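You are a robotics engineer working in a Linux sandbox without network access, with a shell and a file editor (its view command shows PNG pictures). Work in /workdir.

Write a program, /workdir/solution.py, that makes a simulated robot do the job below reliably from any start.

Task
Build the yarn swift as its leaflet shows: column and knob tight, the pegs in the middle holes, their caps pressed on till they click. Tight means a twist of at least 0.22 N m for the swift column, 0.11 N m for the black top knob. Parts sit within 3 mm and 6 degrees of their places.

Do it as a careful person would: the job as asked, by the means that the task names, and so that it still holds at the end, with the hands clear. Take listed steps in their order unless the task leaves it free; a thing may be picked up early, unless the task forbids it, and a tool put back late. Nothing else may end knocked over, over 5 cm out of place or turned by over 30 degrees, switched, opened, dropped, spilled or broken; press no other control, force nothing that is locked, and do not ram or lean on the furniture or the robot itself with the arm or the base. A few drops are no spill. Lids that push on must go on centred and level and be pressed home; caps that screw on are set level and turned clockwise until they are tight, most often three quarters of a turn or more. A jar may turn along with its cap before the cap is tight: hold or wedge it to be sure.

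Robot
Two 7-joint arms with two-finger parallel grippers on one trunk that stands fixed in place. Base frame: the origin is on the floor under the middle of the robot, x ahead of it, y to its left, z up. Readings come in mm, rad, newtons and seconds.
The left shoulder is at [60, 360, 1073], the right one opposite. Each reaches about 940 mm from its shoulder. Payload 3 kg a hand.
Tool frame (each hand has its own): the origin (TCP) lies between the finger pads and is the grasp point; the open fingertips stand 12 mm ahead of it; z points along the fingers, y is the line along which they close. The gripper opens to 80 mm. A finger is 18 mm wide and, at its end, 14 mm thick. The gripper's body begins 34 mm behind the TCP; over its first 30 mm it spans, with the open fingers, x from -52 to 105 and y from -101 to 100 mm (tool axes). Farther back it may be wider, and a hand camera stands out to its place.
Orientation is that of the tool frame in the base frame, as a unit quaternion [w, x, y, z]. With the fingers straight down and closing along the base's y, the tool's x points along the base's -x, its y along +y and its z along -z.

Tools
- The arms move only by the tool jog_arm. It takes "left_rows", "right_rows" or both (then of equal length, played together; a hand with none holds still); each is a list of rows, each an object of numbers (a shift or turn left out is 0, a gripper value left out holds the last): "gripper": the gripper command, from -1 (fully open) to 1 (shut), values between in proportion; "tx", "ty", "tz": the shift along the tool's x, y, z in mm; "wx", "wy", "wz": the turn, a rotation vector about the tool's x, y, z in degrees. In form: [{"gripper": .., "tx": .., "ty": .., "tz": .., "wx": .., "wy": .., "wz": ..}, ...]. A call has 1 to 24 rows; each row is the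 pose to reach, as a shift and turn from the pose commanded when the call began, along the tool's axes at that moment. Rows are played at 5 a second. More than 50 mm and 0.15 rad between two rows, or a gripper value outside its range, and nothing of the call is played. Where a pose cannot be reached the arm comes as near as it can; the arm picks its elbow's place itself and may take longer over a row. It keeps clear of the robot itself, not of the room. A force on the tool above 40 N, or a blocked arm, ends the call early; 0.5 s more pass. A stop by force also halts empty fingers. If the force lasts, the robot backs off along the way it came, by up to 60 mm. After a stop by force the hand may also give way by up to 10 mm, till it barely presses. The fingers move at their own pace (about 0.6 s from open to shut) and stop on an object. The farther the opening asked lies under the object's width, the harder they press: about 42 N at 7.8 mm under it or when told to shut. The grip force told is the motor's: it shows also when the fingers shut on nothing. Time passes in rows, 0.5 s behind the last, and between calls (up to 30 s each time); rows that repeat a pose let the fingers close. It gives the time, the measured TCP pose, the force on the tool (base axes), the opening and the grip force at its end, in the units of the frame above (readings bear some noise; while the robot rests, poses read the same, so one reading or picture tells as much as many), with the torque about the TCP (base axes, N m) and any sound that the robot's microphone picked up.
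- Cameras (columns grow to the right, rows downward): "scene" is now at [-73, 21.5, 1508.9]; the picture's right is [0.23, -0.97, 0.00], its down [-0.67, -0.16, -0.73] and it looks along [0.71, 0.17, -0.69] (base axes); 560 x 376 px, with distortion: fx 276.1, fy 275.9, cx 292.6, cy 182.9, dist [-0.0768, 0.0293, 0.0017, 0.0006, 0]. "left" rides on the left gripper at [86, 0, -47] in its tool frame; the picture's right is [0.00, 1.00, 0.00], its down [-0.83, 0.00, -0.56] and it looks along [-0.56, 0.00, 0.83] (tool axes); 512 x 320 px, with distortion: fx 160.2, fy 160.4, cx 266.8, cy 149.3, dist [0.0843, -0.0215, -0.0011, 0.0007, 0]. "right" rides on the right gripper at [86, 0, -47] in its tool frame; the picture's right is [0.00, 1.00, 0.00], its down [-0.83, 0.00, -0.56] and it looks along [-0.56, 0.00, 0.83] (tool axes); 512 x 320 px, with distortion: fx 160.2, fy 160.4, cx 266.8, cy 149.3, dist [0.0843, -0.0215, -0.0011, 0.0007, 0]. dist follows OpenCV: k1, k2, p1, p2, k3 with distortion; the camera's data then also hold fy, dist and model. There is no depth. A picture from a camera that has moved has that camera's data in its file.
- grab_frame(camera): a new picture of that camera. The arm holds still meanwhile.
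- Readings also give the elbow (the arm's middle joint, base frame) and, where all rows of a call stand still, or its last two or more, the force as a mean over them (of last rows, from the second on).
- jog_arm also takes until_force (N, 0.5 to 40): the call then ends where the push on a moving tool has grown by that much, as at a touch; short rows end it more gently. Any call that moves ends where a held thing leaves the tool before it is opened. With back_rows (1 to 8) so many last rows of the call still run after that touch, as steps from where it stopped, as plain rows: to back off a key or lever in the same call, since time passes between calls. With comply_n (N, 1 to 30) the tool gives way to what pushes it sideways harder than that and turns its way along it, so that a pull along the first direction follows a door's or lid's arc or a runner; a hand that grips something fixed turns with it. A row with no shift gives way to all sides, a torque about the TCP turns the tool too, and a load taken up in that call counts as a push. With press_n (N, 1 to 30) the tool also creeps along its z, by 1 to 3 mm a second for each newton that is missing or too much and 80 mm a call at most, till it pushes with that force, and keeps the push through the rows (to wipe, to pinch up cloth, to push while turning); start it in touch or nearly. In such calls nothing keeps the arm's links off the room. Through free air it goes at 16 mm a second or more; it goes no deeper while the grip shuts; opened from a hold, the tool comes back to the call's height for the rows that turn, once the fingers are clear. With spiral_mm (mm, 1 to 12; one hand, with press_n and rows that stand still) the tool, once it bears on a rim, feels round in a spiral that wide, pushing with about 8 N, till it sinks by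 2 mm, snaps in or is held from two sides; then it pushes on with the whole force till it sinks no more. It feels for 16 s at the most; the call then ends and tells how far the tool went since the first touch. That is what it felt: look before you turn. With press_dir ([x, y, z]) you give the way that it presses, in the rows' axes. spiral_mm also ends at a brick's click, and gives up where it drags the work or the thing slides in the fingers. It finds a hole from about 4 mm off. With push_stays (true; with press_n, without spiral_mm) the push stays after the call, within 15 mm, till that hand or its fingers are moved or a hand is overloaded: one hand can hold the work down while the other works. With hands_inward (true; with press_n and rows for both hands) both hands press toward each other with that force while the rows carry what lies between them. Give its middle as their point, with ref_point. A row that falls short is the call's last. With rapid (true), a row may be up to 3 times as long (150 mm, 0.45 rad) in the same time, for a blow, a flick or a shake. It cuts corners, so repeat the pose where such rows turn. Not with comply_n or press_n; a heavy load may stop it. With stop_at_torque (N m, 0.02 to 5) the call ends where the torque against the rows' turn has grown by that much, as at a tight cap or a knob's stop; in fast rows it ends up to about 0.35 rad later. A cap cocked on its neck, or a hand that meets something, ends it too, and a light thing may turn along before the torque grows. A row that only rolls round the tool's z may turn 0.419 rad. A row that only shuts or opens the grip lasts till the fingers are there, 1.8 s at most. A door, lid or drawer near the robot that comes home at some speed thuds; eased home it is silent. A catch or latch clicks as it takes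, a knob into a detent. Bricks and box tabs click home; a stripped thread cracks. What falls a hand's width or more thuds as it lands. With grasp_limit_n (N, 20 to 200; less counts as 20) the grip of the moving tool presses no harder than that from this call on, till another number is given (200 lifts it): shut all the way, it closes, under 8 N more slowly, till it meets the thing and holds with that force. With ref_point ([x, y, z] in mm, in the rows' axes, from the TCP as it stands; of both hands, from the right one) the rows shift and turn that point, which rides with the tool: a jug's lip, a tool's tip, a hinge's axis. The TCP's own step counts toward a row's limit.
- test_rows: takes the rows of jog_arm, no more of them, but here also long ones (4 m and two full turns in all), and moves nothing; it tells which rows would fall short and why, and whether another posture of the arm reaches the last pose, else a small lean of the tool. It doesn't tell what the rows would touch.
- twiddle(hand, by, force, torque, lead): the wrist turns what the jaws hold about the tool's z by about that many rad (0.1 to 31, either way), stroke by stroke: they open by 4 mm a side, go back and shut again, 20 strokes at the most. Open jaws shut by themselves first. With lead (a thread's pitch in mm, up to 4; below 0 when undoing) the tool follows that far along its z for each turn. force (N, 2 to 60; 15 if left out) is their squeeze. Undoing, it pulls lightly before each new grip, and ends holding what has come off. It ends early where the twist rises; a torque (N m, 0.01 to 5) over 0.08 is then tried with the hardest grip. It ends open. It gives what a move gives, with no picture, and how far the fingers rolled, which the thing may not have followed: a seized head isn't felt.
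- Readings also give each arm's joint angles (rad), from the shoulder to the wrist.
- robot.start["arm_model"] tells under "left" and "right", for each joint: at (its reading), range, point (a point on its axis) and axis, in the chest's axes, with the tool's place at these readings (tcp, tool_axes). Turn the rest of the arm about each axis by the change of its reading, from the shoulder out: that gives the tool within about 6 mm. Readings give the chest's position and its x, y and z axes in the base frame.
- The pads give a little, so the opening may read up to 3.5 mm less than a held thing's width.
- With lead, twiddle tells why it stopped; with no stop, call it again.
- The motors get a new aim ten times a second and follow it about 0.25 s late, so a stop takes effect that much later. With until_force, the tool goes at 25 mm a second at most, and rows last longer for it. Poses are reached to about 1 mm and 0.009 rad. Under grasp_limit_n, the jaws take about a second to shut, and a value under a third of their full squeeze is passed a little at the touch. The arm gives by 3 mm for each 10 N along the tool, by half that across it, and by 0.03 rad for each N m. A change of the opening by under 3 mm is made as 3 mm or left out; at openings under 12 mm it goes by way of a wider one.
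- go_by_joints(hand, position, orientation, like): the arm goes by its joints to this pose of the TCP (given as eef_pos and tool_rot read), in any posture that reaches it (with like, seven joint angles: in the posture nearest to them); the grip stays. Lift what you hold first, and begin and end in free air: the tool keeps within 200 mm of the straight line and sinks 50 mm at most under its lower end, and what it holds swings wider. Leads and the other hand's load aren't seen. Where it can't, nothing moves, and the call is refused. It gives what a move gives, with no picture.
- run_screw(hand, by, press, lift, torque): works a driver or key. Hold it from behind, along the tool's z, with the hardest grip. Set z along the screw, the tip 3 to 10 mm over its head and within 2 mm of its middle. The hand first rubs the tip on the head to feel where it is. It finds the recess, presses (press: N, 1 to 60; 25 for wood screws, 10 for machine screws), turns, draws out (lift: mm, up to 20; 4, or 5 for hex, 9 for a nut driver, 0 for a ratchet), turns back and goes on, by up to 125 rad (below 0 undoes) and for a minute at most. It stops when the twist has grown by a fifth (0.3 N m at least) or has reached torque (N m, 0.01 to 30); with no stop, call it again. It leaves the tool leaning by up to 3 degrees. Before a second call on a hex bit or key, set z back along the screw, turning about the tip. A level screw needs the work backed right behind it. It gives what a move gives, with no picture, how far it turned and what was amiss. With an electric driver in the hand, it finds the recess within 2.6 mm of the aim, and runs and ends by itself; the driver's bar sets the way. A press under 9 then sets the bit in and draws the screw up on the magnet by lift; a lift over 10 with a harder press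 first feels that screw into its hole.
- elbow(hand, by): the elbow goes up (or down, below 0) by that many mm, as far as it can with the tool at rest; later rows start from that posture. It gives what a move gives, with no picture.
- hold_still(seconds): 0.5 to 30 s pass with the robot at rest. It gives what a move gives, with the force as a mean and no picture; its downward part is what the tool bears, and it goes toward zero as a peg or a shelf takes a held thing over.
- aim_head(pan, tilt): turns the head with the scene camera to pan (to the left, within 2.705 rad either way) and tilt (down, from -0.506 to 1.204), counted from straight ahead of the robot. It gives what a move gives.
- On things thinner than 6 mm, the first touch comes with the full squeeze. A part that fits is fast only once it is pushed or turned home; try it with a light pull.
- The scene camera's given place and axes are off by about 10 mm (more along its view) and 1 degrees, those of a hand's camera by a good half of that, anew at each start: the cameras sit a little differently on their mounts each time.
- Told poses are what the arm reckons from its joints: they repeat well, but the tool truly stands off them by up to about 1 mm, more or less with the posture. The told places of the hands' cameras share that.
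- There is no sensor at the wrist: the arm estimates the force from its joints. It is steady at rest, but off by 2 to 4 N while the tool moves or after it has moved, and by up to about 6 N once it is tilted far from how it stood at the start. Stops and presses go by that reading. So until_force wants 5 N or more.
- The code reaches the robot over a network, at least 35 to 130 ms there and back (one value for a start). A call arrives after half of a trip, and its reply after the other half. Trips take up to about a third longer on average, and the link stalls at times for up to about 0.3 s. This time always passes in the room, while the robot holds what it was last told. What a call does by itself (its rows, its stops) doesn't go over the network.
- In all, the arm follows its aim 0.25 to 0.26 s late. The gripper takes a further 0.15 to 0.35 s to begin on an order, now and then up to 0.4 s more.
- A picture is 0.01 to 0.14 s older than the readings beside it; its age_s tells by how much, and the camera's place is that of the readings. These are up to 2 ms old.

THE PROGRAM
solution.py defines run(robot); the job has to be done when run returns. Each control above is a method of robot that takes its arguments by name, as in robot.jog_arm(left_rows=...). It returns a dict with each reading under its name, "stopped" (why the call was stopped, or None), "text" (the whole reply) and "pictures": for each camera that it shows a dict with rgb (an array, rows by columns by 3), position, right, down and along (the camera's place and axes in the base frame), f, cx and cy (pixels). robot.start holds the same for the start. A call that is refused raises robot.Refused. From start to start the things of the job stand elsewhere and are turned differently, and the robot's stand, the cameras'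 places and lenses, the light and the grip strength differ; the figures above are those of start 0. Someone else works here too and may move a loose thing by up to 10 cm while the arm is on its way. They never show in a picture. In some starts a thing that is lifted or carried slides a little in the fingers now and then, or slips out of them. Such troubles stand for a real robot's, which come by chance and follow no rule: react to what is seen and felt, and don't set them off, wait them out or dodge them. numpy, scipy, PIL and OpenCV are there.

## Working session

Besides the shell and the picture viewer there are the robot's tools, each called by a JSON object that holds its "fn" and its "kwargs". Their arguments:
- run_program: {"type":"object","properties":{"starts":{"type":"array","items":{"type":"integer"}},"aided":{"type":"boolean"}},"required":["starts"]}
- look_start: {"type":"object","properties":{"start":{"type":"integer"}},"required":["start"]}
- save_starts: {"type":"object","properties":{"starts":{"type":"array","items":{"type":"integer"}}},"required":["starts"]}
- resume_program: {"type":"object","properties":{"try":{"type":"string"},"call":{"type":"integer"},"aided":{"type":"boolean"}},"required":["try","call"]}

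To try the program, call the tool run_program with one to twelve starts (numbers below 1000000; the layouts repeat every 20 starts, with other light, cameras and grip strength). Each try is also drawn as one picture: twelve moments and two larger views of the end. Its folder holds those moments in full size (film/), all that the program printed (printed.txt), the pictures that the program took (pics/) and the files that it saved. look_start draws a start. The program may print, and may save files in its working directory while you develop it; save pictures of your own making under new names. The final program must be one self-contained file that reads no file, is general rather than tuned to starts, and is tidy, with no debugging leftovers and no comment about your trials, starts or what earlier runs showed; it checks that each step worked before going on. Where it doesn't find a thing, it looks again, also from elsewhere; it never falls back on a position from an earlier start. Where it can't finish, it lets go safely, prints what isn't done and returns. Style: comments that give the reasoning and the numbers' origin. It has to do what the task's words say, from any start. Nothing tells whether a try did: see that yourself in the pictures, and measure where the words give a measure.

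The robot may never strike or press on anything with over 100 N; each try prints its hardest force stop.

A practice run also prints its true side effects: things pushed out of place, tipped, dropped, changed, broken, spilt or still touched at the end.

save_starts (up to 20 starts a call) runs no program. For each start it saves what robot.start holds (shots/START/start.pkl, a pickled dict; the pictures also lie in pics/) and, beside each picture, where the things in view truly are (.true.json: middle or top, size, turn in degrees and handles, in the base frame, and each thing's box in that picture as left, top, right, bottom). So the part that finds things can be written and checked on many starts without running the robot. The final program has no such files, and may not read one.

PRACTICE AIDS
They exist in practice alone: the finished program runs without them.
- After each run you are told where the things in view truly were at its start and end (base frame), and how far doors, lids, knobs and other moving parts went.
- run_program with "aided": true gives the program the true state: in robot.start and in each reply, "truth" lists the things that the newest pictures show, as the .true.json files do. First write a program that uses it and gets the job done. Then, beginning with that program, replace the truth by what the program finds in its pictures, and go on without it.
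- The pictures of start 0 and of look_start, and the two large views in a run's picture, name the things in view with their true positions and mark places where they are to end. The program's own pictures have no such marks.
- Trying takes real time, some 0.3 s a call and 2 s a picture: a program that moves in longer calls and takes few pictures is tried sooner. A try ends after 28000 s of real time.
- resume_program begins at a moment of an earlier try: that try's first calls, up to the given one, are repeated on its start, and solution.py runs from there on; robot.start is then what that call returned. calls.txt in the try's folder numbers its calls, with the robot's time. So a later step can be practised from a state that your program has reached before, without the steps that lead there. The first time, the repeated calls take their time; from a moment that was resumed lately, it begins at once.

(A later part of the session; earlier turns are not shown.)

{"fn": "run_program", "kwargs": {"starts": [160,161,163,164,165,166,167,169,170,173], "aided": true}}

```text
start 160: the program ran to its end; ended at 1343 s after 873 calls; force stops 1, the hardest at 40 N; side effects: none; picture: runs/035_start160/film.png
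truly, at the start (base frame, mm): studded swift foot middle [769.0, 238.0, 762.0], turned -93.0 degrees; cross foot middle [708.0, 55.0, 756.0], turned -3.0 degrees; white bearing ring middle [684.0, 258.0, 748.0], turned 171.0 degrees; brass washer middle [853.0, 336.0, 747.0], turned -160.0 degrees; pale swift arm middle [757.0, 399.0, 755.0], turned -1.0 degrees; dark swift arm middle [785.0, 500.0, 755.0], turned -2.0 degrees; skein peg middle [630.0, -11.0, 791.0], turned -90.0 degrees; skein peg middle [672.0, -11.0, 791.0], turned -90.0 degrees; skein peg middle [714.0, -11.0, 791.0], turned -90.0 degrees; skein peg middle [756.0, -11.0, 791.0], turned -90.0 degrees; swift column middle [849.0, 219.0, 785.0], turned -177.0 degrees; black top knob middle [853.0, 124.0, 757.0], turned 175.0 degrees; green peg cap middle [630.0, -67.0, 754.0], turned -38.0 degrees; green peg cap middle [752.0, -55.0, 754.0], turned -97.0 degrees; green peg cap middle [866.0, -49.0, 754.0], turned -98.0 degrees; green peg cap middle [895.0, 64.0, 754.0], turned 88.0 degrees
truly, at the end (base frame, mm): studded swift foot middle [717.0, 174.0, 762.0], turned 140.0 degrees; cross foot middle [717.0, 174.0, 756.0], turned 50.0 degrees; pale swift arm middle [717.0, 174.0, 823.0], turned 140.0 degrees; dark swift arm middle [717.0, 174.0, 823.0], turned 50.0 degrees; skein peg middle [806.0, 94.0, 862.0], turned -115.0 degrees; skein peg middle [791.0, 263.0, 861.0], turned -174.0 degrees; skein peg middle [643.0, 86.0, 861.0], turned -27.0 degrees; skein peg middle [630.0, 247.0, 861.0], turned -85.0 degrees; swift column middle [717.0, 174.0, 807.0], turned 115.0 degrees; black top knob middle [717.0, 174.0, 851.0], turned 132.0 degrees; green peg cap middle [630.0, 247.0, 902.0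], turned 57.0 degrees; green peg cap middle [643.0, 86.0, 902.0], turned -141.0 degrees; green peg cap middle [806.0, 88.0, 902.0], turned -135.0 degrees; green peg cap middle [791.0, 263.0, 902.0], turned 100.0 degrees; blue tension roller middle [590.0, 679.0, 757.0], turned -90.0 degrees; geared spindle middle [675.0, 600.0, 794.0], turned -90.0 degrees

start 161: the program ran to its end; ended at 439 s after 227 calls; force stops 0; side effects: none; picture: runs/035_start161/film.png
truly, at the start (base frame, mm): studded swift foot middle [696.0, 176.0, 762.0], turned -91.0 degrees; cross foot middle [674.0, 4.0, 756.0], turned -4.0 degrees; white bearing ring middle [822.0, 254.0, 748.0], turned 108.0 degrees; brass washer middle [759.0, 295.0, 747.0], turned 153.0 degrees; pale swift arm middle [710.0, 351.0, 755.0], turned 3.0 degrees; dark swift arm middle [700.0, 450.0, 755.0], turned 4.0 degrees; skein peg middle [582.0, -57.0, 791.0], turned -90.0 degrees; skein peg middle [624.0, -57.0, 791.0], turned -90.0 degrees; skein peg middle [666.0, -57.0, 791.0], turned -90.0 degrees; skein peg middle [708.0, -57.0, 791.0], turned -90.0 degrees; swift column middle [843.0, -74.0, 785.0], turned -160.0 degrees; black top knob middle [793.0, 94.0, 757.0], turned -171.0 degrees; green peg cap middle [582.0, -117.0, 754.0], turned -46.0 degrees; green peg cap middle [640.0, -115.0, 754.0], turned -100.0 degrees; green peg cap middle [781.0, -65.0, 754.0], turned 30.0 degrees; green peg cap middle [899.0, -86.0, 754.0], turned 94.0 degrees
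truly, at the end (base frame, mm): studded swift foot middle [696.0, 176.0, 762.0], turned -91.0 degrees; cross foot middle [674.0, 4.0, 756.0], turned -4.0 degrees; white bearing ring middle [822.0, 254.0, 748.0], turned 108.0 degrees; brass washer middle [759.0, 295.0, 747.0], turned 153.0 degrees; pale swift arm middle [710.0, 351.0, 755.0], turned 3.0 degrees; dark swift arm middle [764.0, 415.0, 755.0], turned 4.0 degrees; skein peg middle [582.0, -57.0, 791.0], turned -90.0 degrees; skein peg middle [624.0, -57.0, 791.0], turned -90.0 degrees; skein peg middle [666.0, -57.0, 791.0], turned -90.0 degrees; skein peg middle [708.0, -57.0, 791.0], turned -90.0 degrees; swift column middle [805.0, -126.0, 785.0], turned -159.0 degrees; black top knob middle [726.0, -125.0, 757.0], turned -127.0 degrees; green peg cap middle [582.0, -117.0, 754.0], turned -46.0 degrees; green peg cap middle [640.0, -115.0, 754.0], turned -100.0 degrees; green peg cap middle [781.0, -65.0, 754.0], turned 30.0 degrees; green peg cap middle [899.0, -86.0, 754.0], turned 94.0 degrees

start 163: the program ran to its end; ended at 429 s after 233 calls; force stops 0; side effects: none; picture: runs/035_start163/film.png
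truly, at the start (base frame, mm): studded swift foot middle [729.0, 203.0, 762.0], turned -86.0 degrees; cross foot middle [708.0, -2.0, 756.0], turned -2.0 degrees; white bearing ring middle [617.0, 270.0, 748.0], turned -38.0 degrees; brass washer middle [593.0, 113.0, 747.0], turned 156.0 degrees; pale swift arm middle [688.0, 362.0, 755.0], turned -180.0 degrees; dark swift arm middle [695.0, 424.0, 755.0], turned -5.0 degrees; skein peg middle [582.0, -57.0, 791.0], turned -90.0 degrees; skein peg middle [624.0, -57.0, 791.0], turned -90.0 degrees; skein peg middle [666.0, -57.0, 791.0], turned -90.0 degrees; skein peg middle [708.0, -57.0, 791.0], turned -90.0 degrees; swift column middle [911.0, -107.0, 785.0], turned 27.0 degrees; black top knob middle [830.0, 109.0, 757.0], turned 169.0 degrees; green peg cap middle [669.0, 92.0, 754.0], turned 117.0 degrees; green peg cap middle [561.0, -111.0, 754.0], turned -91.0 degrees; green peg cap middle [654.0, -108.0, 754.0], turned 84.0 degrees; green peg cap middle [788.0, -125.0, 754.0], turned -174.0 degrees
truly, at the end (base frame, mm): studded swift foot middle [694.0, 164.0, 762.0], turned 0.0 degrees; cross foot middle [708.0, -2.0, 756.0], turned -2.0 degrees; white bearing ring middle [617.0, 270.0, 748.0], turned -38.0 degrees; brass washer middle [564.0, 56.0, 747.0], turned 142.0 degrees; pale swift arm middle [688.0, 362.0, 755.0], turned -180.0 degrees; dark swift arm middle [695.0, 424.0, 755.0], turned -5.0 degrees; skein peg middle [582.0, -57.0, 791.0], turned -90.0 degrees; skein peg middle [624.0, -57.0, 791.0], turned -90.0 degrees; skein peg middle [666.0, -57.0, 791.0], turned -90.0 degrees; skein peg middle [708.0, -57.0, 791.0], turned -90.0 degrees; swift column middle [765.0, 234.0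, 785.0], turned 27.0 degrees; black top knob middle [805.0, 295.0, 757.0], turned 169.0 degrees; green peg cap middle [724.0, -124.0, 754.0], turned -168.0 degrees; green peg cap middle [561.0, -111.0, 754.0], turned -91.0 degrees; green peg cap middle [654.0, -108.0, 754.0], turned 84.0 degrees; green peg cap middle [788.0, -125.0, 754.0], turned -174.0 degrees

start 164: the program ran to its end; ended at 541 s after 352 calls; force stops 0; side effects: none; picture: runs/035_start164/film.png
truly, at the start (base frame, mm): studded swift foot middle [631.0, 14.0, 762.0], turned 176.0 degrees; cross foot middle [477.0, -50.0, 756.0], turned -43.0 degrees; white bearing ring middle [768.0, 234.0, 748.0], turned 56.0 degrees; brass washer middle [814.0, 205.0, 747.0], turned 65.0 degrees; pale swift arm middle [718.0, 131.0, 755.0], turned -45.0 degrees; dark swift arm middle [760.0, 173.0, 755.0], turned -45.0 degrees; skein peg middle [369.0, -48.0, 791.0], turned -137.0 degrees; skein peg middle [398.0, -79.0, 791.0], turned -137.0 degrees; skein peg middle [426.0, -110.0, 791.0], turned -137.0 degrees; skein peg middle [455.0, -141.0, 791.0], turned -137.0 degrees; swift column middle [413.0, -178.0, 785.0], turned 9.0 degrees; black top knob middle [465.0, -228.0, 757.0], turned 62.0 degrees; green peg cap middle [289.0, -112.0, 754.0], turned 61.0 degrees; green peg cap middle [339.0, -156.0, 754.0], turned 154.0 degrees; green peg cap middle [498.0, -315.0, 754.0], turned 59.0 degrees; green peg cap middle [581.0, -184.0, 754.0], turned -105.0 degrees
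truly, at the end (base frame, mm): studded swift foot middle [625.0, 22.0, 762.0], turned -179.0 degrees; cross foot middle [624.0, 22.0, 756.0], turned -89.0 degrees; brass washer middle [814.0, 184.0, 747.0], turned 64.0 degrees; pale swift arm middle [625.0, 21.0, 823.0], turned -180.0 degrees; dark swift arm middle [625.0, 21.0, 823.0], turned -90.0 degrees; skein peg middle [369.0, -48.0, 791.0], turned -137.0 degrees; skein peg middle [398.0, -79.0, 791.0], turned -137.0 degrees; skein peg middle [426.0, -110.0, 791.0], turned -137.0 degrees; skein peg middle [455.0, -141.0, 791.0], turned -137.0 degrees; swift column middle [625.0, 22.0, 807.0], turned 163.0 degrees; black top knob middle [465.0, -228.0, 757.0], turned 62.0 degrees; green peg cap middle [289.0, -112.0, 754.0], turned 61.0 degrees; green peg cap middle [339.0, -156.0, 754.0], turned 154.0 degrees; green peg cap middle [498.0, -315.0, 754.0], turned 59.0 degrees; green peg cap middle [530.0, -155.0, 754.0], turned -105.0 degrees; peg block middle [412.0, -95.0, 754.0], turned -137.0 degrees

start 165: the program ran to its end; ended at 1188 s after 728 calls; force stops 0; side effects: ys guard0 is still touched; picture: runs/035_start165/film.png
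truly, at the start (base frame, mm): studded swift foot middle [685.0, 63.0, 762.0], turned -179.0 degrees; cross foot middle [676.0, -89.0, 756.0], turned 25.0 degrees; white bearing ring middle [716.0, 122.0, 748.0], turned 158.0 degrees; brass washer middle [637.0, 142.0, 747.0], turned 4.0 degrees; pale swift arm middle [715.0, 200.0, 755.0], turned 0.0 degrees; dark swift arm middle [790.0, 300.0, 755.0], turned 5.0 degrees; skein peg middle [581.0, -190.0, 791.0], turned -95.0 degrees; skein peg middle [622.0, -194.0, 791.0], turned -95.0 degrees; skein peg middle [664.0, -198.0, 791.0], turned -95.0 degrees; skein peg middle [706.0, -201.0, 791.0], turned -95.0 degrees; swift column middle [789.0, -196.0, 785.0], turned 123.0 degrees; black top knob middle [895.0, -214.0, 757.0], turned -157.0 degrees; green peg cap middle [589.0, -294.0, 754.0], turned -51.0 degrees; green peg cap middle [656.0, -273.0, 754.0], turned 174.0 degrees; green peg cap middle [733.0, -285.0, 754.0], turned -170.0 degrees; green peg cap middle [844.0, -40.0, 754.0], turned 131.0 degrees
truly, at the end (base frame, mm): studded swift foot middle [655.0, 22.0, 762.0], turned 28.0 degrees; cross foot middle [655.0, 22.0, 756.0], turned 119.0 degrees; brass washer middle [655.0, 22.0, 835.0], turned -11.0 degrees; pale swift arm middle [655.0, 22.0, 823.0], turned -151.0 degrees; dark swift arm middle [655.0, 22.0, 823.0], turned -61.0 degrees; skein peg middle [712.0, -78.0, 861.0], turned -96.0 degrees; skein peg middle [753.0, 69.0, 865.0], turned 136.0 degrees; skein peg middle [555.0, -35.0, 861.0], turned -100.0 degrees; skein peg middle [599.0, 122.0, 861.0], turned -16.0 degrees; swift column middle [655.0, 22.0, 807.0], turned -4.0 degrees; black top knob middle [655.0, 22.0, 851.0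], turned 108.0 degrees; green peg cap middle [362.0, -470.0, 1038.0], turned -99.0 degrees; green peg cap middle [599.0, 122.0, 902.0], turned -141.0 degrees; green peg cap middle [555.0, -35.0, 902.0], turned 165.0 degrees; green peg cap middle [548.0, -251.0, 754.0], turned 130.0 degrees; blue tension roller middle [540.0, 479.0, 757.0], turned -90.0 degrees

start 166: the program ran to its end; ended at 1193 s after 822 calls; force stops 1, the hardest at 40 N; side effects: none; picture: runs/035_start166/film.png
truly, at the start (base frame, mm): studded swift foot middle [621.0, 244.0, 762.0], turned -112.0 degrees; cross foot middle [651.0, 46.0, 756.0], turned 2.0 degrees; white bearing ring middle [751.0, 173.0, 748.0], turned 9.0 degrees; brass washer middle [523.0, 150.0, 747.0], turned -179.0 degrees; pale swift arm middle [665.0, 400.0, 755.0], turned 0.0 degrees; dark swift arm middle [648.0, 452.0, 755.0], turned -4.0 degrees; skein peg middle [532.0, -7.0, 791.0], turned -90.0 degrees; skein peg middle [574.0, -7.0, 791.0], turned -90.0 degrees; skein peg middle [616.0, -7.0, 791.0], turned -90.0 degrees; skein peg middle [658.0, -7.0, 791.0], turned -90.0 degrees; swift column middle [786.0, 314.0, 785.0], turned -133.0 degrees; black top knob middle [758.0, 235.0, 757.0], turned -28.0 degrees; green peg cap middle [517.0, 228.0, 754.0], turned -42.0 degrees; green peg cap middle [516.0, -65.0, 754.0], turned -82.0 degrees; green peg cap middle [769.0, -75.0, 754.0], turned 59.0 degrees; green peg cap middle [818.0, -96.0, 754.0], turned -134.0 degrees
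truly, at the end (base frame, mm): studded swift foot middle [644.0, 193.0, 762.0], turned 51.0 degrees; cross foot middle [645.0, 193.0, 756.0], turned 141.0 degrees; brass washer middle [644.0, 192.0, 835.0], turned -8.0 degrees; pale swift arm middle [644.0, 193.0, 823.0], turned 52.0 degrees; dark swift arm middle [644.0, 192.0, 823.0], turned 142.0 degrees; skein peg middle [716.0, 283.0, 861.0], turned -173.0 degrees; skein peg middle [554.0, 263.0, 861.0], turned 7.0 degrees; skein peg middle [573.0, 103.0, 861.0], turned 131.0 degrees; skein peg middle [734.0, 121.0, 861.0], turned -80.0 degrees; swift column middle [644.0, 193.0, 807.0], turned 126.0 degrees; black top knob middle [644.0, 193.0, 851.0], turned -154.0 degrees; green peg cap middle [734.0, 121.0, 902.0], turned -79.0 degrees; green peg cap middle [716.0, 283.0, 902.0], turned -120.0 degrees; green peg cap middle [554.0, 263.0, 902.0], turned 128.0 degrees; green peg cap middle [573.0, 103.0, 902.0], turned 146.0 degrees; black end cap middle [498.0, 623.0, 751.0], turned -90.0 degrees

start 167: the program ran to its end; ended at 747 s after 456 calls; force stops 0; side effects: none; picture: runs/035_start167/film.png
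truly, at the start (base frame, mm): studded swift foot middle [614.0, 221.0, 762.0], turned -168.0 degrees; cross foot middle [603.0, 99.0, 756.0], turned 19.0 degrees; white bearing ring middle [615.0, 311.0, 748.0], turned 94.0 degrees; brass washer middle [537.0, 314.0, 747.0], turned 134.0 degrees; pale swift arm middle [654.0, 404.0, 755.0], turned -2.0 degrees; dark swift arm middle [749.0, 480.0, 755.0], turned 6.0 degrees; skein peg middle [548.0, 0.0, 791.0], turned -110.0 degrees; skein peg middle [587.0, -15.0, 791.0], turned -110.0 degrees; skein peg middle [627.0, -29.0, 791.0], turned -110.0 degrees; skein peg middle [666.0, -44.0, 791.0], turned -110.0 degrees; swift column middle [784.0, 141.0, 785.0], turned -132.0 degrees; black top knob middle [885.0, -29.0, 757.0], turned -117.0 degrees; green peg cap middle [485.0, -86.0, 754.0], turned -129.0 degrees; green peg cap middle [656.0, -100.0, 754.0], turned 86.0 degrees; green peg cap middle [784.0, 50.0, 754.0], turned 138.0 degrees; green peg cap middle [724.0, -90.0, 754.0], turned -37.0 degrees
truly, at the end (base frame, mm): studded swift foot middle [645.0, 212.0, 762.0], turned 164.0 degrees; cross foot middle [645.0, 213.0, 756.0], turned -106.0 degrees; brass washer middle [645.0, 213.0, 835.0], turned 161.0 degrees; pale swift arm middle [646.0, 213.0, 823.0], turned -16.0 degrees; dark swift arm middle [645.0, 212.0, 823.0], turned -106.0 degrees; skein peg middle [548.0, 0.0, 791.0], turned -110.0 degrees; skein peg middle [587.0, -15.0, 791.0], turned -110.0 degrees; skein peg middle [627.0, -29.0, 791.0], turned -110.0 degrees; skein peg middle [666.0, -44.0, 791.0], turned -110.0 degrees; swift column middle [645.0, 212.0, 807.0], turned -61.0 degrees; black top knob middle [645.0, 212.0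, 854.0], turned -177.0 degrees; green peg cap middle [485.0, -86.0, 754.0], turned -129.0 degrees; green peg cap middle [656.0, -100.0, 754.0], turned 86.0 degrees; green peg cap middle [756.0, 24.0, 754.0], turned 124.0 degrees; green peg cap middle [724.0, -90.0, 754.0], turned -37.0 degrees; black end cap middle [498.0, 623.0, 751.0], turned -90.0 degrees

start 169: the program ran to its end; ended at 818 s after 505 calls; force stops 0; side effects: none; picture: runs/035_start169/film.png
truly, at the start (base frame, mm): studded swift foot middle [647.0, 127.0, 762.0], turned 37.0 degrees; cross foot middle [738.0, -89.0, 756.0], turned -2.0 degrees; white bearing ring middle [825.0, 112.0, 748.0], turned 162.0 degrees; brass washer middle [817.0, 185.0, 747.0], turned -150.0 degrees; pale swift arm middle [710.0, 252.0, 755.0], turned 0.0 degrees; dark swift arm middle [704.0, 322.0, 755.0], turned -9.0 degrees; skein peg middle [613.0, -185.0, 791.0], turned -75.0 degrees; skein peg middle [654.0, -174.0, 791.0], turned -75.0 degrees; skein peg middle [694.0, -163.0, 791.0], turned -75.0 degrees; skein peg middle [735.0, -152.0, 791.0], turned -75.0 degrees; swift column middle [747.0, -7.0, 785.0], turned -81.0 degrees; black top knob middle [812.0, -151.0, 757.0], turned 70.0 degrees; green peg cap middle [595.0, -37.0, 754.0], turned -15.0 degrees; green peg cap middle [653.0, -239.0, 754.0], turned 83.0 degrees; green peg cap middle [929.0, -205.0, 754.0], turned 96.0 degrees; green peg cap middle [858.0, -229.0, 754.0], turned -119.0 degrees
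truly, at the end (base frame, mm): studded swift foot middle [651.0, 44.0, 762.0], turned 180.0 degrees; cross foot middle [650.0, 45.0, 756.0], turned -90.0 degrees; brass washer middle [650.0, 45.0, 835.0], turned 134.0 degrees; pale swift arm middle [651.0, 44.0, 823.0], turned 1.0 degrees; dark swift arm middle [651.0, 44.0, 823.0], turned -89.0 degrees; skein peg middle [613.0, -185.0, 791.0], turned -75.0 degrees; skein peg middle [654.0, -174.0, 791.0], turned -75.0 degrees; skein peg middle [694.0, -163.0, 791.0], turned -75.0 degrees; skein peg middle [735.0, -152.0, 791.0], turned -75.0 degrees; swift column middle [651.0, 44.0, 807.0], turned 51.0 degrees; black top knob middle [651.0, 44.0, 855.0], turned 72.0 degrees; green peg cap middle [564.0, -125.0, 754.0], turned 0.0 degrees; green peg cap middle [653.0, -239.0, 754.0], turned 83.0 degrees; green peg cap middle [804.0, -224.0, 754.0], turned 110.0 degrees; green peg cap middle [745.0, -224.0, 754.0], turned -59.0 degrees; blue tension roller middle [540.0, 529.0, 757.0], turned -90.0 degrees

start 170: the program ran to its end; ended at 1027 s after 703 calls; force stops 0; side effects: ys guard1 is still touched; picture: runs/035_start170/film.png
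truly, at the start (base frame, mm): studded swift foot middle [715.0, 125.0, 762.0], turned -90.0 degrees; cross foot middle [666.0, -43.0, 756.0], turned -173.0 degrees; white bearing ring middle [643.0, 60.0, 748.0], turned 11.0 degrees; brass washer middle [641.0, 225.0, 747.0], turned -99.0 degrees; pale swift arm middle [699.0, 302.0, 755.0], turned -5.0 degrees; dark swift arm middle [725.0, 373.0, 755.0], turned 4.0 degrees; skein peg middle [577.0, -115.0, 791.0], turned -88.0 degrees; skein peg middle [619.0, -114.0, 791.0], turned -88.0 degrees; skein peg middle [661.0, -113.0, 791.0], turned -88.0 degrees; skein peg middle [703.0, -112.0, 791.0], turned -88.0 degrees; swift column middle [765.0, -136.0, 785.0], turned 121.0 degrees; black top knob middle [879.0, -175.0, 757.0], turned 73.0 degrees; green peg cap middle [561.0, -191.0, 754.0], turned 45.0 degrees; green peg cap middle [620.0, -187.0, 754.0], turned -95.0 degrees; green peg cap middle [813.0, -192.0, 754.0], turned 67.0 degrees; green peg cap middle [772.0, 108.0, 754.0], turned -51.0 degrees
truly, at the end (base frame, mm): studded swift foot middle [639.0, 159.0, 762.0], turned -138.0 degrees; cross foot middle [639.0, 159.0, 756.0], turned -48.0 degrees; pale swift arm middle [639.0, 159.0, 823.0], turned -141.0 degrees; dark swift arm middle [639.0, 159.0, 823.0], turned -50.0 degrees; skein peg middle [550.0, 86.0, 861.0], turned 145.0 degrees; skein peg middle [736.0, 235.0, 866.0], turned 144.0 degrees; swift column middle [639.0, 159.0, 807.0], turned -92.0 degrees; green peg cap middle [561.0, -191.0, 754.0], turned 45.0 degrees; green peg cap middle [619.0, -184.0, 760.0], turned -90.0 degrees; green peg cap middle [813.0, -192.0, 754.0], turned 67.0 degrees; green peg cap middle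 [601.0, 9.0, 754.0], turned 150.0 degrees; peg block middle [641.0, -113.0, 754.0], turned -88.0 degrees; yarn swift leaflet middle [944.0, 125.0, 892.0], turned -90.0 degrees

start 173: the program ran to its end; ended at 986 s after 650 calls; force stops 0; side effects: ys peg1 is still touched; picture: runs/035_start173/film.png
truly, at the start (base frame, mm): studded swift foot middle [670.0, 110.0, 762.0], turned -176.0 degrees; cross foot middle [744.0, 29.0, 756.0], turned -5.0 degrees; white bearing ring middle [712.0, 185.0, 748.0], turned 65.0 degrees; brass washer middle [605.0, -40.0, 747.0], turned 70.0 degrees; pale swift arm middle [699.0, 266.0, 755.0], turned 1.0 degrees; dark swift arm middle [712.0, 328.0, 755.0], turned -2.0 degrees; skein peg middle [597.0, -139.0, 791.0], turned -69.0 degrees; skein peg middle [637.0, -124.0, 791.0], turned -69.0 degrees; skein peg middle [676.0, -108.0, 791.0], turned -69.0 degrees; skein peg middle [715.0, -93.0, 791.0], turned -69.0 degrees; swift column middle [794.0, -42.0, 785.0], turned 145.0 degrees; black top knob middle [780.0, -129.0, 757.0], turned -111.0 degrees; green peg cap middle [533.0, -14.0, 754.0], turned 5.0 degrees; green peg cap middle [673.0, -197.0, 754.0], turned -114.0 degrees; green peg cap middle [895.0, -225.0, 754.0], turned -136.0 degrees; green peg cap middle [842.0, -184.0, 754.0], turned 115.0 degrees
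truly, at the end (base frame, mm): studded swift foot middle [652.0, 106.0, 762.0], turned 47.0 degrees; cross foot middle [652.0, 106.0, 756.0], turned 138.0 degrees; brass washer middle [652.0, 106.0, 835.0], turned -91.0 degrees; pale swift arm middle [652.0, 106.0, 823.0], turned -133.0 degrees; dark swift arm middle [652.0, 106.0, 823.0], turned 136.0 degrees; skein peg middle [597.0, -139.0, 791.0], turned -69.0 degrees; skein peg middle [361.0, 470.0, 1023.0], turned 60.0 degrees; skein peg middle [570.0, 186.0, 861.0], turned 16.0 degrees; skein peg middle [730.0, 190.0, 861.0], turned 58.0 degrees; swift column middle [652.0, 106.0, 807.0], turned -134.0 degrees; black top knob middle [652.0, 106.0, 851.0], turned 171.0 degrees; green peg cap middle [533.0, -14.0, 754.0], turned 5.0 degrees; green peg cap middle [673.0, -197.0, 754.0], turned -114.0 degrees; green peg cap middle [585.0, -205.0, 754.0], turned -135.0 degrees; green peg cap middle [545.0, -245.0, 754.0], turned 115.0 degrees; blue tension roller middle [540.0, 529.0, 757.0], turned -90.0 degrees
```

```bash
cd /workdir; paste - - < /tmp/mem.txt | awk '{printf "%s/%s ",$1,$2}' | cut -c1-900; for d in runs/035*; do echo "== $d"; grep -E "prepared|TROUBLE|END|Error|Stuck|Trouble|!#" $d/out.txt | cut -c1-200; done
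```

```text
313/0.00, 313/0.00, 313/0.00, 636/0.15, 843/0.27, 1185/1.77, 1601/3.28, 1842/5.45, 2032/5.76, 2150/6.47, 2321/6.74, 2447/6.82, 2526/6.59, 2523/4.66, 2536/3.57, 2545/2.85, 2548/2.26, 2546/1.75, 2548/1.19, 2546/1.01, 2547/1.07, 2550/0.94, 2548/0.76, 2311/0.59, 2098/0.65, 2102/0.52, 1889/0.51, 1889/0.99, 1885/0.72, 1879/0.71, 1878/0.66, 1884/0.47, 1683/0.46, 1659/0.42, 1666/0.47, 1464/0.37, 1448/0.34, 1442/0.20, 1447/0.25, 1440/0.15, 1436/0.09, 1440/0.05, 1444/0.03, 1446/0.21, 1447/0.33, 1240/0.20, 1243/0.40, 1237/0.29, 1236/0.42, 1234/0.32, 1019/0.20, 1017/0.33, 1013/0.20, 1014/0.12, 1013/0.20, 1008/0.31, 1010/0.19, 1011/0.16, 793/0.16, 795/0.09, 805/0.12, 789/0.14, 789/0.14, 790/0.15, 574/0.09, 571/0.05, 569/0.03, 568/0.02, 563/0.01, 555/0.00, 351/0.00, 359/0.00, 
== runs/035_start160
prepared cpu 48 17 things; site [150.0 300.0 165.0]
#107 TROUBLE no clear way for the right hand @ ['carry', 'set_down', 'go', 'route']
#650 TROUBLE the black knob doesn't show on the swift @ ['mount', 'insert', 'line_up', 'refit_swift']
     !#737  ['heard: snap'] z 153 op 22.8
     !#769  ['heard: snap'] z 152 op 23.1
#786 TROUBLE the black knob doesn't show on the swift @ ['mount', 'insert', 'line_up', 'refit_swift']
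     !#791 stopped in row 1: the force on the tool passed its limit at 40 N (the readings [] z 12 op 31.1
     !#836  ['heard: snap'] z 151 op 22.8
     !#867  ['heard: snap'] z 152 op 23.1
END #873 t=1343 cpu 141 mem 279
== runs/035_start161
prepared cpu 40 17 things; site [150.0 340.0 0.0]
#75 TROUBLE no clear way for the right hand @ ['carry', 'set_down', 'go', 'route']
#109 TROUBLE no clear way for the right hand @ ['carry', 'set_down', 'go', 'route']
#146 TROUBLE no clear way for the right hand @ ['carry', 'set_down', 'go', 'route']
#179 TROUBLE no clear way for the right hand @ ['carry', 'set_down', 'go', 'route']
#224 TROUBLE no clear way for the right hand @ ['carry', 'take', 'grasp', 'go', 'route']
END #227 t=439 cpu 81 mem 278
== runs/035_start163
prepared cpu 77 17 things; site [180.0 340.0 -0.0]
#142 TROUBLE the pale arm isn't where it was @ ['drag', 'grasp', 'look_round']
#164 TROUBLE the pale arm isn't where it was @ ['drag', 'grasp', 'look_round']
#185 TROUBLE the pale arm isn't where it was @ ['drag', 'grasp', 'look_round']
#209 TROUBLE the pale arm isn't where it was @ ['drag', 'grasp', 'look_round']
#231 TROUBLE the pale arm isn't where it was @ ['drag', 'grasp', 'look_round']
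END #233 t=429 cpu 100 mem 280
== runs/035_start164
prepared cpu 34 17 things; site [210.0 380.0 45.0]
     !#281 stopped in row 4: the held thing left the tool; the commanded pose is now the  ['stopped in row 4: the held thing left the tool; '] z 32 op 0.0
#281 TROUBLE the left hand was stopped: stopped in row 4: the held thing left the tool;  @ ['mount', 'take', 'move']
     !#335 stopped in row 7: the held thing left the tool; the commanded pose is now the  ['stopped in row 7: the held thing left the tool; '] z 142 op 0.0
#335 TROUBLE the left hand was stopped: stopped in row 7: the held thing left the tool;  @ ['mount', 'insert', 'line_up', 'move']
    raise Trouble(f"the {self.name} hand was stopped: {self.stopped}")
sol.Trouble: the left hand was stopped: stopped in row 7: the held thing left the tool; 
    raise Stuck(f"not found: {[kind.name for kind in missing]}")
sol.Stuck: not found: ['dark arm']
== runs/035_start165
prepared cpu 41 17 things; site [135.0 340.0 30.0]
     !#547  ['heard: snap'] z 152 op 23.0
     !#577  ['heard: snap'] z 152 op 22.5
#592 TROUBLE the studded foot doesn't show on the swift @ ['mount', 'insert', 'line_up', 'refit_swift']
#628 TROUBLE the studded foot doesn't show on the swift @ ['mount', 'insert', 'line_up', 'refit_swift']
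#661 TROUBLE the studded foot doesn't show on the swift @ ['mount', 'insert', 'line_up', 'refit_swift']
#694 TROUBLE the studded foot doesn't show on the swift @ ['mount', 'insert', 'line_up', 'refit_swift']
#727 TROUBLE the studded foot doesn't show on the swift @ ['mount', 'insert', 'line_up', 'refit_swift']
END #728 t=1188 cpu 125 mem 280
== runs/035_start166
prepared cpu 46 17 things; site [180.0 320.0 45.0]
#89 TROUBLE the studded foot isn't where it was @ ['carry', 'take', 'grasp', 'look_round']
#368 TROUBLE the pale arm didn't go onto its seat @ ['mount', 'insert']
     !#374 stopped in row 8: the force on the tool passed its limit at 40 N (the readings [] z 16 op 25.6
     !#723  ['heard: snap'] z 153 op 23.0
     !#755  ['heard: snap'] z 152 op 22.7
     !#786  ['heard: snap'] z 152 op 23.0
     !#817  ['heard: snap'] z 153 op 23.0
END #822 t=1193 cpu 118 mem 278
== runs/035_start167
prepared cpu 41 17 things; site [180.0 340.0 165.0]
#58 TROUBLE no clear way for the right hand @ ['carry', 'take', 'grasp', 'go', 'route']
#75 TROUBLE no clear way for the right hand @ ['carry', 'take', 'grasp', 'go', 'route']
#92 TROUBLE no clear way for the right hand @ ['carry', 'take', 'grasp', 'go', 'route']
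#109 TROUBLE no clear way for the right hand @ ['carry', 'take', 'grasp', 'go', 'route']
#453 TROUBLE the black knob doesn't show on the swift @ ['mount', 'run_down', 'refit_swift']
END #456 t=747 cpu 97 mem 280
== runs/035_start169
prepared cpu 47 17 things; site [135.0 320.0 0.0]
#61 TROUBLE the dark arm isn't where it was @ ['drag', 'grasp', 'refit']
#433 TROUBLE the black knob doesn't show on the swift @ ['mount', 'run_down', 'refit_swift']
#456 TROUBLE the black knob doesn't show on the swift @ ['finish', 'tighten', 'refit_swift']
#480 TROUBLE the black knob doesn't show on the swift @ ['finish', 'tighten', 'refit_swift']
#502 TROUBLE the black knob doesn't show on the swift @ ['finish', 'tighten', 'refit_swift']
END #505 t=818 cpu 93 mem 278
== runs/035_start170
prepared cpu 41 17 things; site [120.0 380.0 45.0]
     !#82 stopped in row 4: the held thing left the tool; the commanded pose is now the  ['stopped in row 4: the held thing left the tool; '] z 73 op 0.0
#82 TROUBLE the left hand was stopped: stopped in row 4: the held thing left the tool;  @ ['carry', 'set_down', 'go', 'move']
#102 TROUBLE the dark arm isn't where it was @ ['carry', 'take', 'grasp', 'look_round']
#601 TROUBLE the green cap isn't where it was @ ['mount', 'take', 'grasp', 'look_round']
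#697 TROUBLE a cap didn't click @ ['mount']
    raise Trouble("a cap didn't click")
sol.Trouble: a cap didn't click
    raise Trouble(f"the {target.kind.name} met something on its way down")
sol.Trouble: the green cap met something on its way down
== runs/035_start173
prepared cpu 45 17 things; site [135.0 380.0 15.0]
#44 TROUBLE the brass washer isn't where it was @ ['carry', 'take', 'grasp', 'refit']
#115 TROUBLE the dark arm isn't where it was @ ['carry', 'take', 'grasp', 'look_round']
#137 TROUBLE the dark arm isn't where it was @ ['carry', 'take', 'grasp', 'look_round']
#559 TROUBLE the cross foot doesn't show on the swift @ ['mount', 'finish', 'tighten', 'refit_swift']
#647 TROUBLE the black knob doesn't show on the swift @ ['mount', 'insert', 'line_up', 'refit_swift']
END #650 t=986 cpu 107 mem 279
```

```bash
cd /workdir; pkill -f "sleep 30"; grep -h -E "twists|pressed" runs/035*/out.txt | cut -c1-150; grep -h "elbow [0-9]*>" runs/035*/out.txt | awk '{printf "%s/%s ",$2,$4}' | cut -c1-900
```

```text
     pressed [-10.5 1.9 28.8] z 67.4 
     twists n=54 gf 32 0.16 0.13 0.21 0.19 0.18 0.21 0.16 0.20 0.18 0.27 0.33
     twists n=65 gf 20 0.13 0.15 0.14 0.10 0.08 0.19 0.06 0.05 0.11 0.03 0.01 0.05 -0.01
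     twists n=8 gf 20 0.27 0.24
     pressed [-8.0 3.7 29.9] z 67.7 
     twists n=21 gf 25 0.18 0.23 0.28 0.22 0.23
     pressed [-9.7 -4.8 28.7] z 67.9 
     twists n=15 gf 25 0.26 0.34 0.23
     twists n=6 gf 19 0.35 0.31
     pressed [-8.8 1.1 30.4] z 67.5 
     twists n=29 gf 31 -0.05 0.03 -0.06 0.27 0.33 0.37
     twists n=45 gf 20 -0.02 -0.14 -0.02 -0.03 -0.09 -0.08 -0.07 -0.14 -0.10
     twists n=10 gf 17 0.20 0.22
     pressed [-9.0 2.7 28.0] z 67.3 
     twists n=33 gf 38 0.01 0.21 0.09 0.03 0.23 0.38 0.26
     pressed [-8.0 5.7 27.7] z 67.5 
     twists n=30 gf 28 0.03 0.05 0.03 0.14 0.34 0.29
     pressed [-8.6 -9.6 27.2] z 67.3 
     twists n=54 gf 26 0.09 0.12 0.17 0.16 0.13 0.17 0.18 0.16 0.17 0.25 0.39
     twists n=27 gf 16 0.02 0.17 0.01 0.11 0.21 0.32
     pressed [-9.0 -5.4 29.4] z 67.4 
     twists n=33 gf 29 0.18 0.22 0.19 0.14 0.22 0.31 0.26
     twists n=65 gf 17 0.05 0.06 0.18 0.10 0.12 0.18 0.15 0.13 0.10 0.09 0.02 0.06 0.05
     twists n=5 gf 17 0.44
85>29/0.8 67>34/0.2 56>14/0.8 45>45/0.4 91>7/0.4 98>38/1.7 203>42/0.9 130>83/0.4 47>12/0.3 50>50/0.5 52>22/0.4 67>4/0.5 57>34/0.2 130>79/1.4 68>35/1.4 55>54/0.8 48>47/0.2 51>51/0.4 94>31/0.5 51>49/0.6 68>14/0.6 85>64/1.2 69>50/0.4 54>19/0.4 92>69/0.9 71>53/0.5 53>26/0.7 103>21/0.4 46>46/0.4 149>58/0.3 65>48/0.8 49>3/0.6 46>46/0.2 49>23/0.6 59>2/0.8 48>16/0.3 49>49/0.3 94>35/0.3 71>37/0.5 73>33/0.5 55>36/1.0 68>48/0.2 48>48/0.5 70>57/0.2 49>18/0.5 77>19/0.4 53>53/0.8 121>59/0.9 46>19/0.2 54>31/0.4 76>43/0.2 47>18/0.2 101>78/0.6 58>2/0.6 72>53/0.4 98>34/0.4 96>78/0.6 55>14/0.2 62>26/0.2 64>41/0.5 47>47/0.2 46>47/0.6 46>46/0.8 163>60/1.2 67>19/0.3 118>65/0.6 66>34/0.1 80>19/0.4 58>35/0.8 46>45/0.5 67>46/0.3 88>32/0.4 53>53/0.3 48>20/0.8 66>19/0.8 61>39/0.7 116>48/0.6 46>16/0.5 60>14/1.2 89>41/0.2 49>10/0.3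 80>60/0.2 47>20/0.2 66>43/0.1 93>51/1.8 58>57/0.9 69>15/0.5 117>56/0.6 120>57/0.8 96>
```

```bash
cd /workdir; for s in 160 164 165 166 167 169 170 173; do echo "== $s"; grep -E "^#.* mount|aim error|feel_in" runs/035_start$s/out.txt | awk '/mount/{printf "\n%s %s:",$3,$5} /aim error/{sub(/.*xy\) /,""); sub(/ elbow.*/,""); sub(/tilts /,"t"); printf " %s",$0} /feel_in/{printf " %s%s",substr($2,1,1),$4}' | tr '\n' '|' | sed 's/ t0 0//g'; echo; done
```

```text
== 160
|l studded:|l cross: [-1.3 -0.3] T0|l column: [-0.9 -0.1] T0|l white: [0.1 -0.4] T0|l pale: [0.5 0.2] T0|l dark: [-1.4 -0.9] T0|l brass: [0.9 -0.3] T0|l black: [-0.6 0.7] T0|l peg: [0.3 0.9] T0|l peg: [-0.3 0.1] T0|l peg:|l peg: [0.5 0.7] T0|l peg: [0.9 -0.4] T0|r green: [0.2 -0.0] T0|l green: [-0.3 -0.3] T0|l green:|l green: [-1.3 0.4] T0|l green: [-0.4 0.3] t1 0 T0
== 164
|l studded:|l cross: [-0.2 -0.1] T0|l column: [-2.2 -0.5] t1 0 T0|l white: [-0.6 0.5] T0|l pale:|l pale: [-0.7 -0.3] T1|l dark:
== 165
|l studded:|l cross: [-0.4 0.2] T0|r column: [-0.9 -0.9] t1 0 T0|l white: [0.2 -0.6] T0|l pale: [-0.1 -0.2] T0|l dark: [0.3 -0.4] T0|l brass: [0.4 -0.1] T0|r black: [-0.6 -0.8] T0|r peg: [-1.8 0.4] t1 0 T0|r peg: [-0.5 -0.4] T0|l peg: [0.3 -1.4] t1 0 T0|l peg: [-0.3 -0.7] t1 0 T0|r green: [-0.6 -0.5] T0|r green: [1.2 -0.6] t1 0 T0|r green:|r green:|r green:|r green:|r green:
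== 166
|l studded:|l cross: [0.1 0.0] T0|l column: [-0.6 -0.2] T0|l white: [0.2 -0.1] T0|l pale: [2.1 0.4] t1 0 F1 [1.8 0.8] t1 0 F1 [1.9 0.5] t2 0 F1 [-0.6 -0.3] t1 0 T0|l pale: [-0.7 -0.8] T0|l dark: [0.3 -0.4] T0|l brass: [1.0 -0.4] t1 0 T0|l black: [0.8 0.8] t1 0 T0|l peg: [-0.0 -0.9] T0|l peg: [-0.8 -1.1] t2 0 T0|l peg: [-0.3 0.1] T0|l peg: [-0.2 -0.4] t1 0 T0|r green: [-0.6 0.3] T0|l green: [-0.8 0.4] T0|l green: [-0.3 -0.4] t1 0 T0|l green: [0.3 0.4] T0
== 167
|l studded:|l cross: [-1.1 0.0] T0|l column: [-1.8 -0.5] T0|l white: [0.2 0.3] T0|l pale: [-0.6 0.6] t1 0 T0|l dark: [0.9 0.8] T0|l brass: [0.7 0.7] T0|l black: [0.4 -0.6] T0
== 169
|l studded:|l cross: [-0.0 0.6] T0|l column: [-1.0 -0.7] T0|l white: [-0.6 0.7] T0|l pale: [-0.3 -0.5] T0|l dark: [0.2 -0.0] T0|l brass: [0.4 0.0] T0|r black: [0.5 0.5] T0
== 170
|l studded:|l cross: [-0.6 -0.7] T0|r column: [1.8 -0.2] T0|l white: [-0.2 -0.0] T0|l pale: [-0.7 -0.8] T0|l dark: [0.9 -0.5] T0|l brass: [-0.4 -0.3] T0|r black: [0.3 0.1] T0|l peg: [-2.2 0.2] F1 [-2.6 0.4] F1 [0.4 -1.5] T0|l peg: [0.2 0.6] t1 0 T0|l peg:|l peg: [-0.7 -0.6] t1 0 T0|l peg: [0.9 -0.5] t1 0 T0|l green: [-3.1 -0.1] T0
== 173
|l studded:|l cross: [-1.1 0.8] T0|r column: [0.2 0.4] T0|l white: [-0.1 -0.2] T0|l pale: [-0.8 -1.4] T0|l dark: [-0.8 0.5] t1 0 T0|l brass: [0.4 -0.1] T0|r black: [-0.2 -0.3] T0|l peg: [-0.3 -0.2] T0|l peg: [-0.1 1.9] T0|l peg:
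```

```bash
cd /workdir; grep -A32 -E "^#[0-9]+ t=[0-9]+ l mount pale" runs/035_start166/out.txt | head -48 | cut -c1-190; echo ......; grep -B12 -A4 "#791" runs/035_start160/out.txt | cut -c1-200; echo .....;  tail -32 runs/035_start170/out.txt | head -20| cut -c1-200
```

```text
#313 t=476 l mount pale arm t0 169,510>180,318
   refit pale  d[0.1 0.3 0.0] y-0.1 0.86/122
   refit pale  d[0.4 0.4 0.0] y-0.1 0.72/196
   load pale  d[-1.4 -1.2 3.4] y-0.6 t1/0 in hand [-1.2 0.0 13.0] 0.27/134
   swift cross d[0.3 -0.4 0.0] y0.3 0.41/43 colum d[-0.1 -0.6 -0.2] 0.40/78 white d[-0.2 -0.5 -0.2] 0.47/11
   load pale  d[-1.9 -1.8 6.8] y-0.0 t0/1 in hand [-1.4 0.0 13.0] 0.33/133
   swift cross d[0.3 -0.3 0.1] y0.4 0.45/99 colum d[-0.1 -0.6 -0.2] 0.40/78 white d[-0.2 -0.5 -0.2] 0.47/11
   aim error (tool xy) [2.1 0.4] tilts 1 0 elbow [19.1 70.5 -10.7]
     glide z 109.0 lag 5.6 F[-1.2 -0.8 12.6] op 25.6  
   feel_in False searches 1
     elbow 69>50 err 0.4
   load pale  d[-1.4 -1.2 7.7] y-0.7 t0/2 in hand [-1.4 -0.0 13.0] 0.31/133
   swift cross d[0.4 -0.2 0.0] y0.4 0.40/43 colum d[-0.0 -0.4 -0.2] 0.44/77 white d[-0.1 -0.3 -0.2] 0.48/10
   load pale  d[-1.9 -1.1 6.2] y-0.7 t0/1 in hand [-1.3 0.0 13.1] 0.35/133
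   swift cross d[0.4 -0.3 0.1] y0.4 0.43/99 colum d[-0.0 -0.4 -0.2] 0.44/77 white d[-0.1 -0.3 -0.2] 0.48/10
   aim error (tool xy) [1.8 0.8] tilts 1 0 elbow [14.6 50.6 -5.9]
     glide z 109.1 lag 5.7 F[-3.4 0.3 11.9] op 25.6  
   feel_in False searches 1
     elbow 50>51 err 0.4
   load pale  d[-1.4 -1.4 7.4] y-0.7 t0/2 in hand [-1.5 0.0 13.1] 0.34/133
   swift cross d[-0.6 -0.3 0.2] y0.6 0.42/43 colum d[0.0 -0.4 -0.1] 0.40/80 white d[-0.1 -0.4 -0.1] 0.48/10
   load pale  d[-1.6 -1.4 6.6] y-0.7 t0/2 in hand [-1.4 0.0 13.1] 0.34/133
   swift cross d[-0.4 -0.3 0.2] y0.6 0.42/99 colum d[0.1 -0.4 -0.1] 0.40/80 white d[-0.0 -0.3 -0.0] 0.48/11
   aim error (tool xy) [1.9 0.5] tilts 2 0 elbow [14.3 51.6 -5.2]
     glide z 109.0 lag 5.4 F[-2.2 0.4 11.2] op 25.6  
   feel_in False searches 1
     elbow 51>51 err 0.4
   load pale  d[-1.1 -0.1 7.1] y-0.7 t0/2 in hand [-0.1 -0.0 13.2] 0.36/127
   swift cross d[-0.3 -0.6 0.2] y0.5 0.43/43 colum d[-0.8 -0.6 -0.1] 0.42/78 white d[0.1 -0.5 -0.1] 0.48/10
   load pale  d[-0.2 -0.4 6.8] y0.2 t0/1 in hand [0.2 -0.0 13.2] 0.40/129
   swift cross d[-0.3 -0.5 0.2] y0.4 0.45/99 colum d[-0.8 -0.5 -0.1] 0.42/78 white d[0.1 -0.5 -0.0] 0.48/10
   aim error (tool xy) [-0.6 -0.3] tilts 1 0 elbow [14.6 51.1 -6.0]
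     glide z 102.8 lag -0.8 F[0.6 -0.7 -0.1] op 25.6  
--
#392 t=599 l mount pale arm t0 168,509>180,318
   refit pale  d[-0.5 -0.1 0.0] y0.1 0.86/122
   refit pale  d[-0.1 0.3 0.0] y0.2 0.70/193
   load pale  d[0.2 -1.0 1.3] y-0.2 in hand [0.9 0.4 12.5] 0.49/132
   swift cross d[-0.3 -0.6 0.0] y0.5 0.45/41 colum d[-0.8 -0.7 -0.2] 0.43/76 white d[0.1 -0.6 -0.2] 0.47/11
   load pale  d[0.3 -0.8 1.1] y0.4 in hand [1.0 0.4 12.3] 0.56/132
   swift cross d[-0.2 -0.5 0.2] y0.6 0.46/97 colum d[-0.7 -0.7 -0.1] 0.43/76 white d[0.2 -0.6 -0.0] 0.48/11
   aim error (tool xy) [-0.7 -0.8] tilts 0 0 elbow [16.3 57.6 -6.6]
     glide z 102.5 lag -0.3 F[1.0 0.3 0.4] op 25.9  
     glide z 100.5 lag 0.2 F[1.0 0.3 0.6] op 25.9  
     glide z 98.3 lag 0.5 F[0.8 -0.2 0.8] op 25.9  
   feel_in True searches 0
     glide z 81.1 lag 0.3 F[-0.2 -1.0 0.5] op 25.9  
   swift colum d[-0.1 -0.3 -0.0] 0.46/74 white d[1.0 -0.4 -0.0] 0.00/7 pale  d[-0.0 -0.1 0.2] y0.5 0.73/168
......
     glide z 151.9 lag 7.7 F[-1.1 -0.6 16.1] op 23.1  ['heard: snap']
     glide z 152.7 lag 1.3 F[0.2 -1.4 5.3] op 23.1  
   swift peg d[-2.1 0.9 -0.3] t6/4 0.65/37 green d[-4.5 4.7 2.4] t2/6 0.60/61 green d[-0.5 1.8 0.6] t1/1 0.44/16
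#773 t=1187 l mount green cap t0 129,50>235,235
   refit green d[0.1 0.5 0.0] 0.46/27
   refit green d[0.7 1.0 0.0] 0.54/57
   load green d[0.3 -0.2 -0.1] in hand [-0.5 0.2 12.7] 0.31/43
   swift peg d[-5.5 0.3 -1.9] t7/0 0.05/9 green d[2.5 -1.1 0.0] t2/0 0.00/0 green d[1.0 1.3 2.0] t1/0 0.22/24
   load green d[-0.9 0.5 0.1] in hand [0.2 0.3 12.6] 0.34/42
#786 TROUBLE the black knob doesn't show on the swift @ ['mount', 'insert', 'line_up', 'refit_swift']
   load green d[-0.2 1.2 0.8] in hand [0.5 0.3 12.6] 0.40/42
     glide z 12.5 lag 0.4 F[-0.7 -1.5 2.0] op 23.1  
     !#791 stopped in row 1: the force on the tool passed its limit at 40 N (the readings [] z 12 op 31.1
   now green d[0.5 0.8 0.0] green d[-0.6 0.4 0.0] | tilted: []
#808 t=1241 l mount green cap t0 29,31>241,226
     elbow 55>54 err 0.8
   refit green d[0.0 0.4 0.0] 0.55/28
.....
     glide z 135.2 lag 0.1 F[-1.2 -0.8 0.3] op 22.5  
     glide z 133.0 lag -0.1 F[-1.2 0.0 -0.3] op 22.5  
     glide z 131.3 lag 0.2 F[-1.3 -0.5 0.0] op 22.5  
     glide z 129.1 lag 0.0 F[0.1 -1.3 0.6] op 22.5  
     glide z 127.5 lag 0.4 F[0.0 -0.9 0.3] op 22.5  
     glide z 127.5 lag 0.4 F[0.1 -1.1 0.0] op 22.5  
#697 TROUBLE a cap didn't click @ ['mount']
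     elbow 52>16 err 0.5
   load green d[-0.2 -2.9 5.5] t0/55 in hand [-3.6 0.3 13.4] 0.58/44
     glide z 18.7 lag 5.8 F[-1.1 -0.7 8.7] op 22.5  
#703 ~~~~~~~~~~~~~~~~~~~~~~~~~~~^^^^^^
  File "/workdir/dev/drive.py", line 40, in g
    out=f(s,*a,**k)
  File "/workdir/dev/sol.py", line 2046, in mount
    raise Trouble("a cap didn't click")
sol.Trouble: a cap didn't click

During handling of the above exception, another exception occurred:

Traceback (most recent call last):
```

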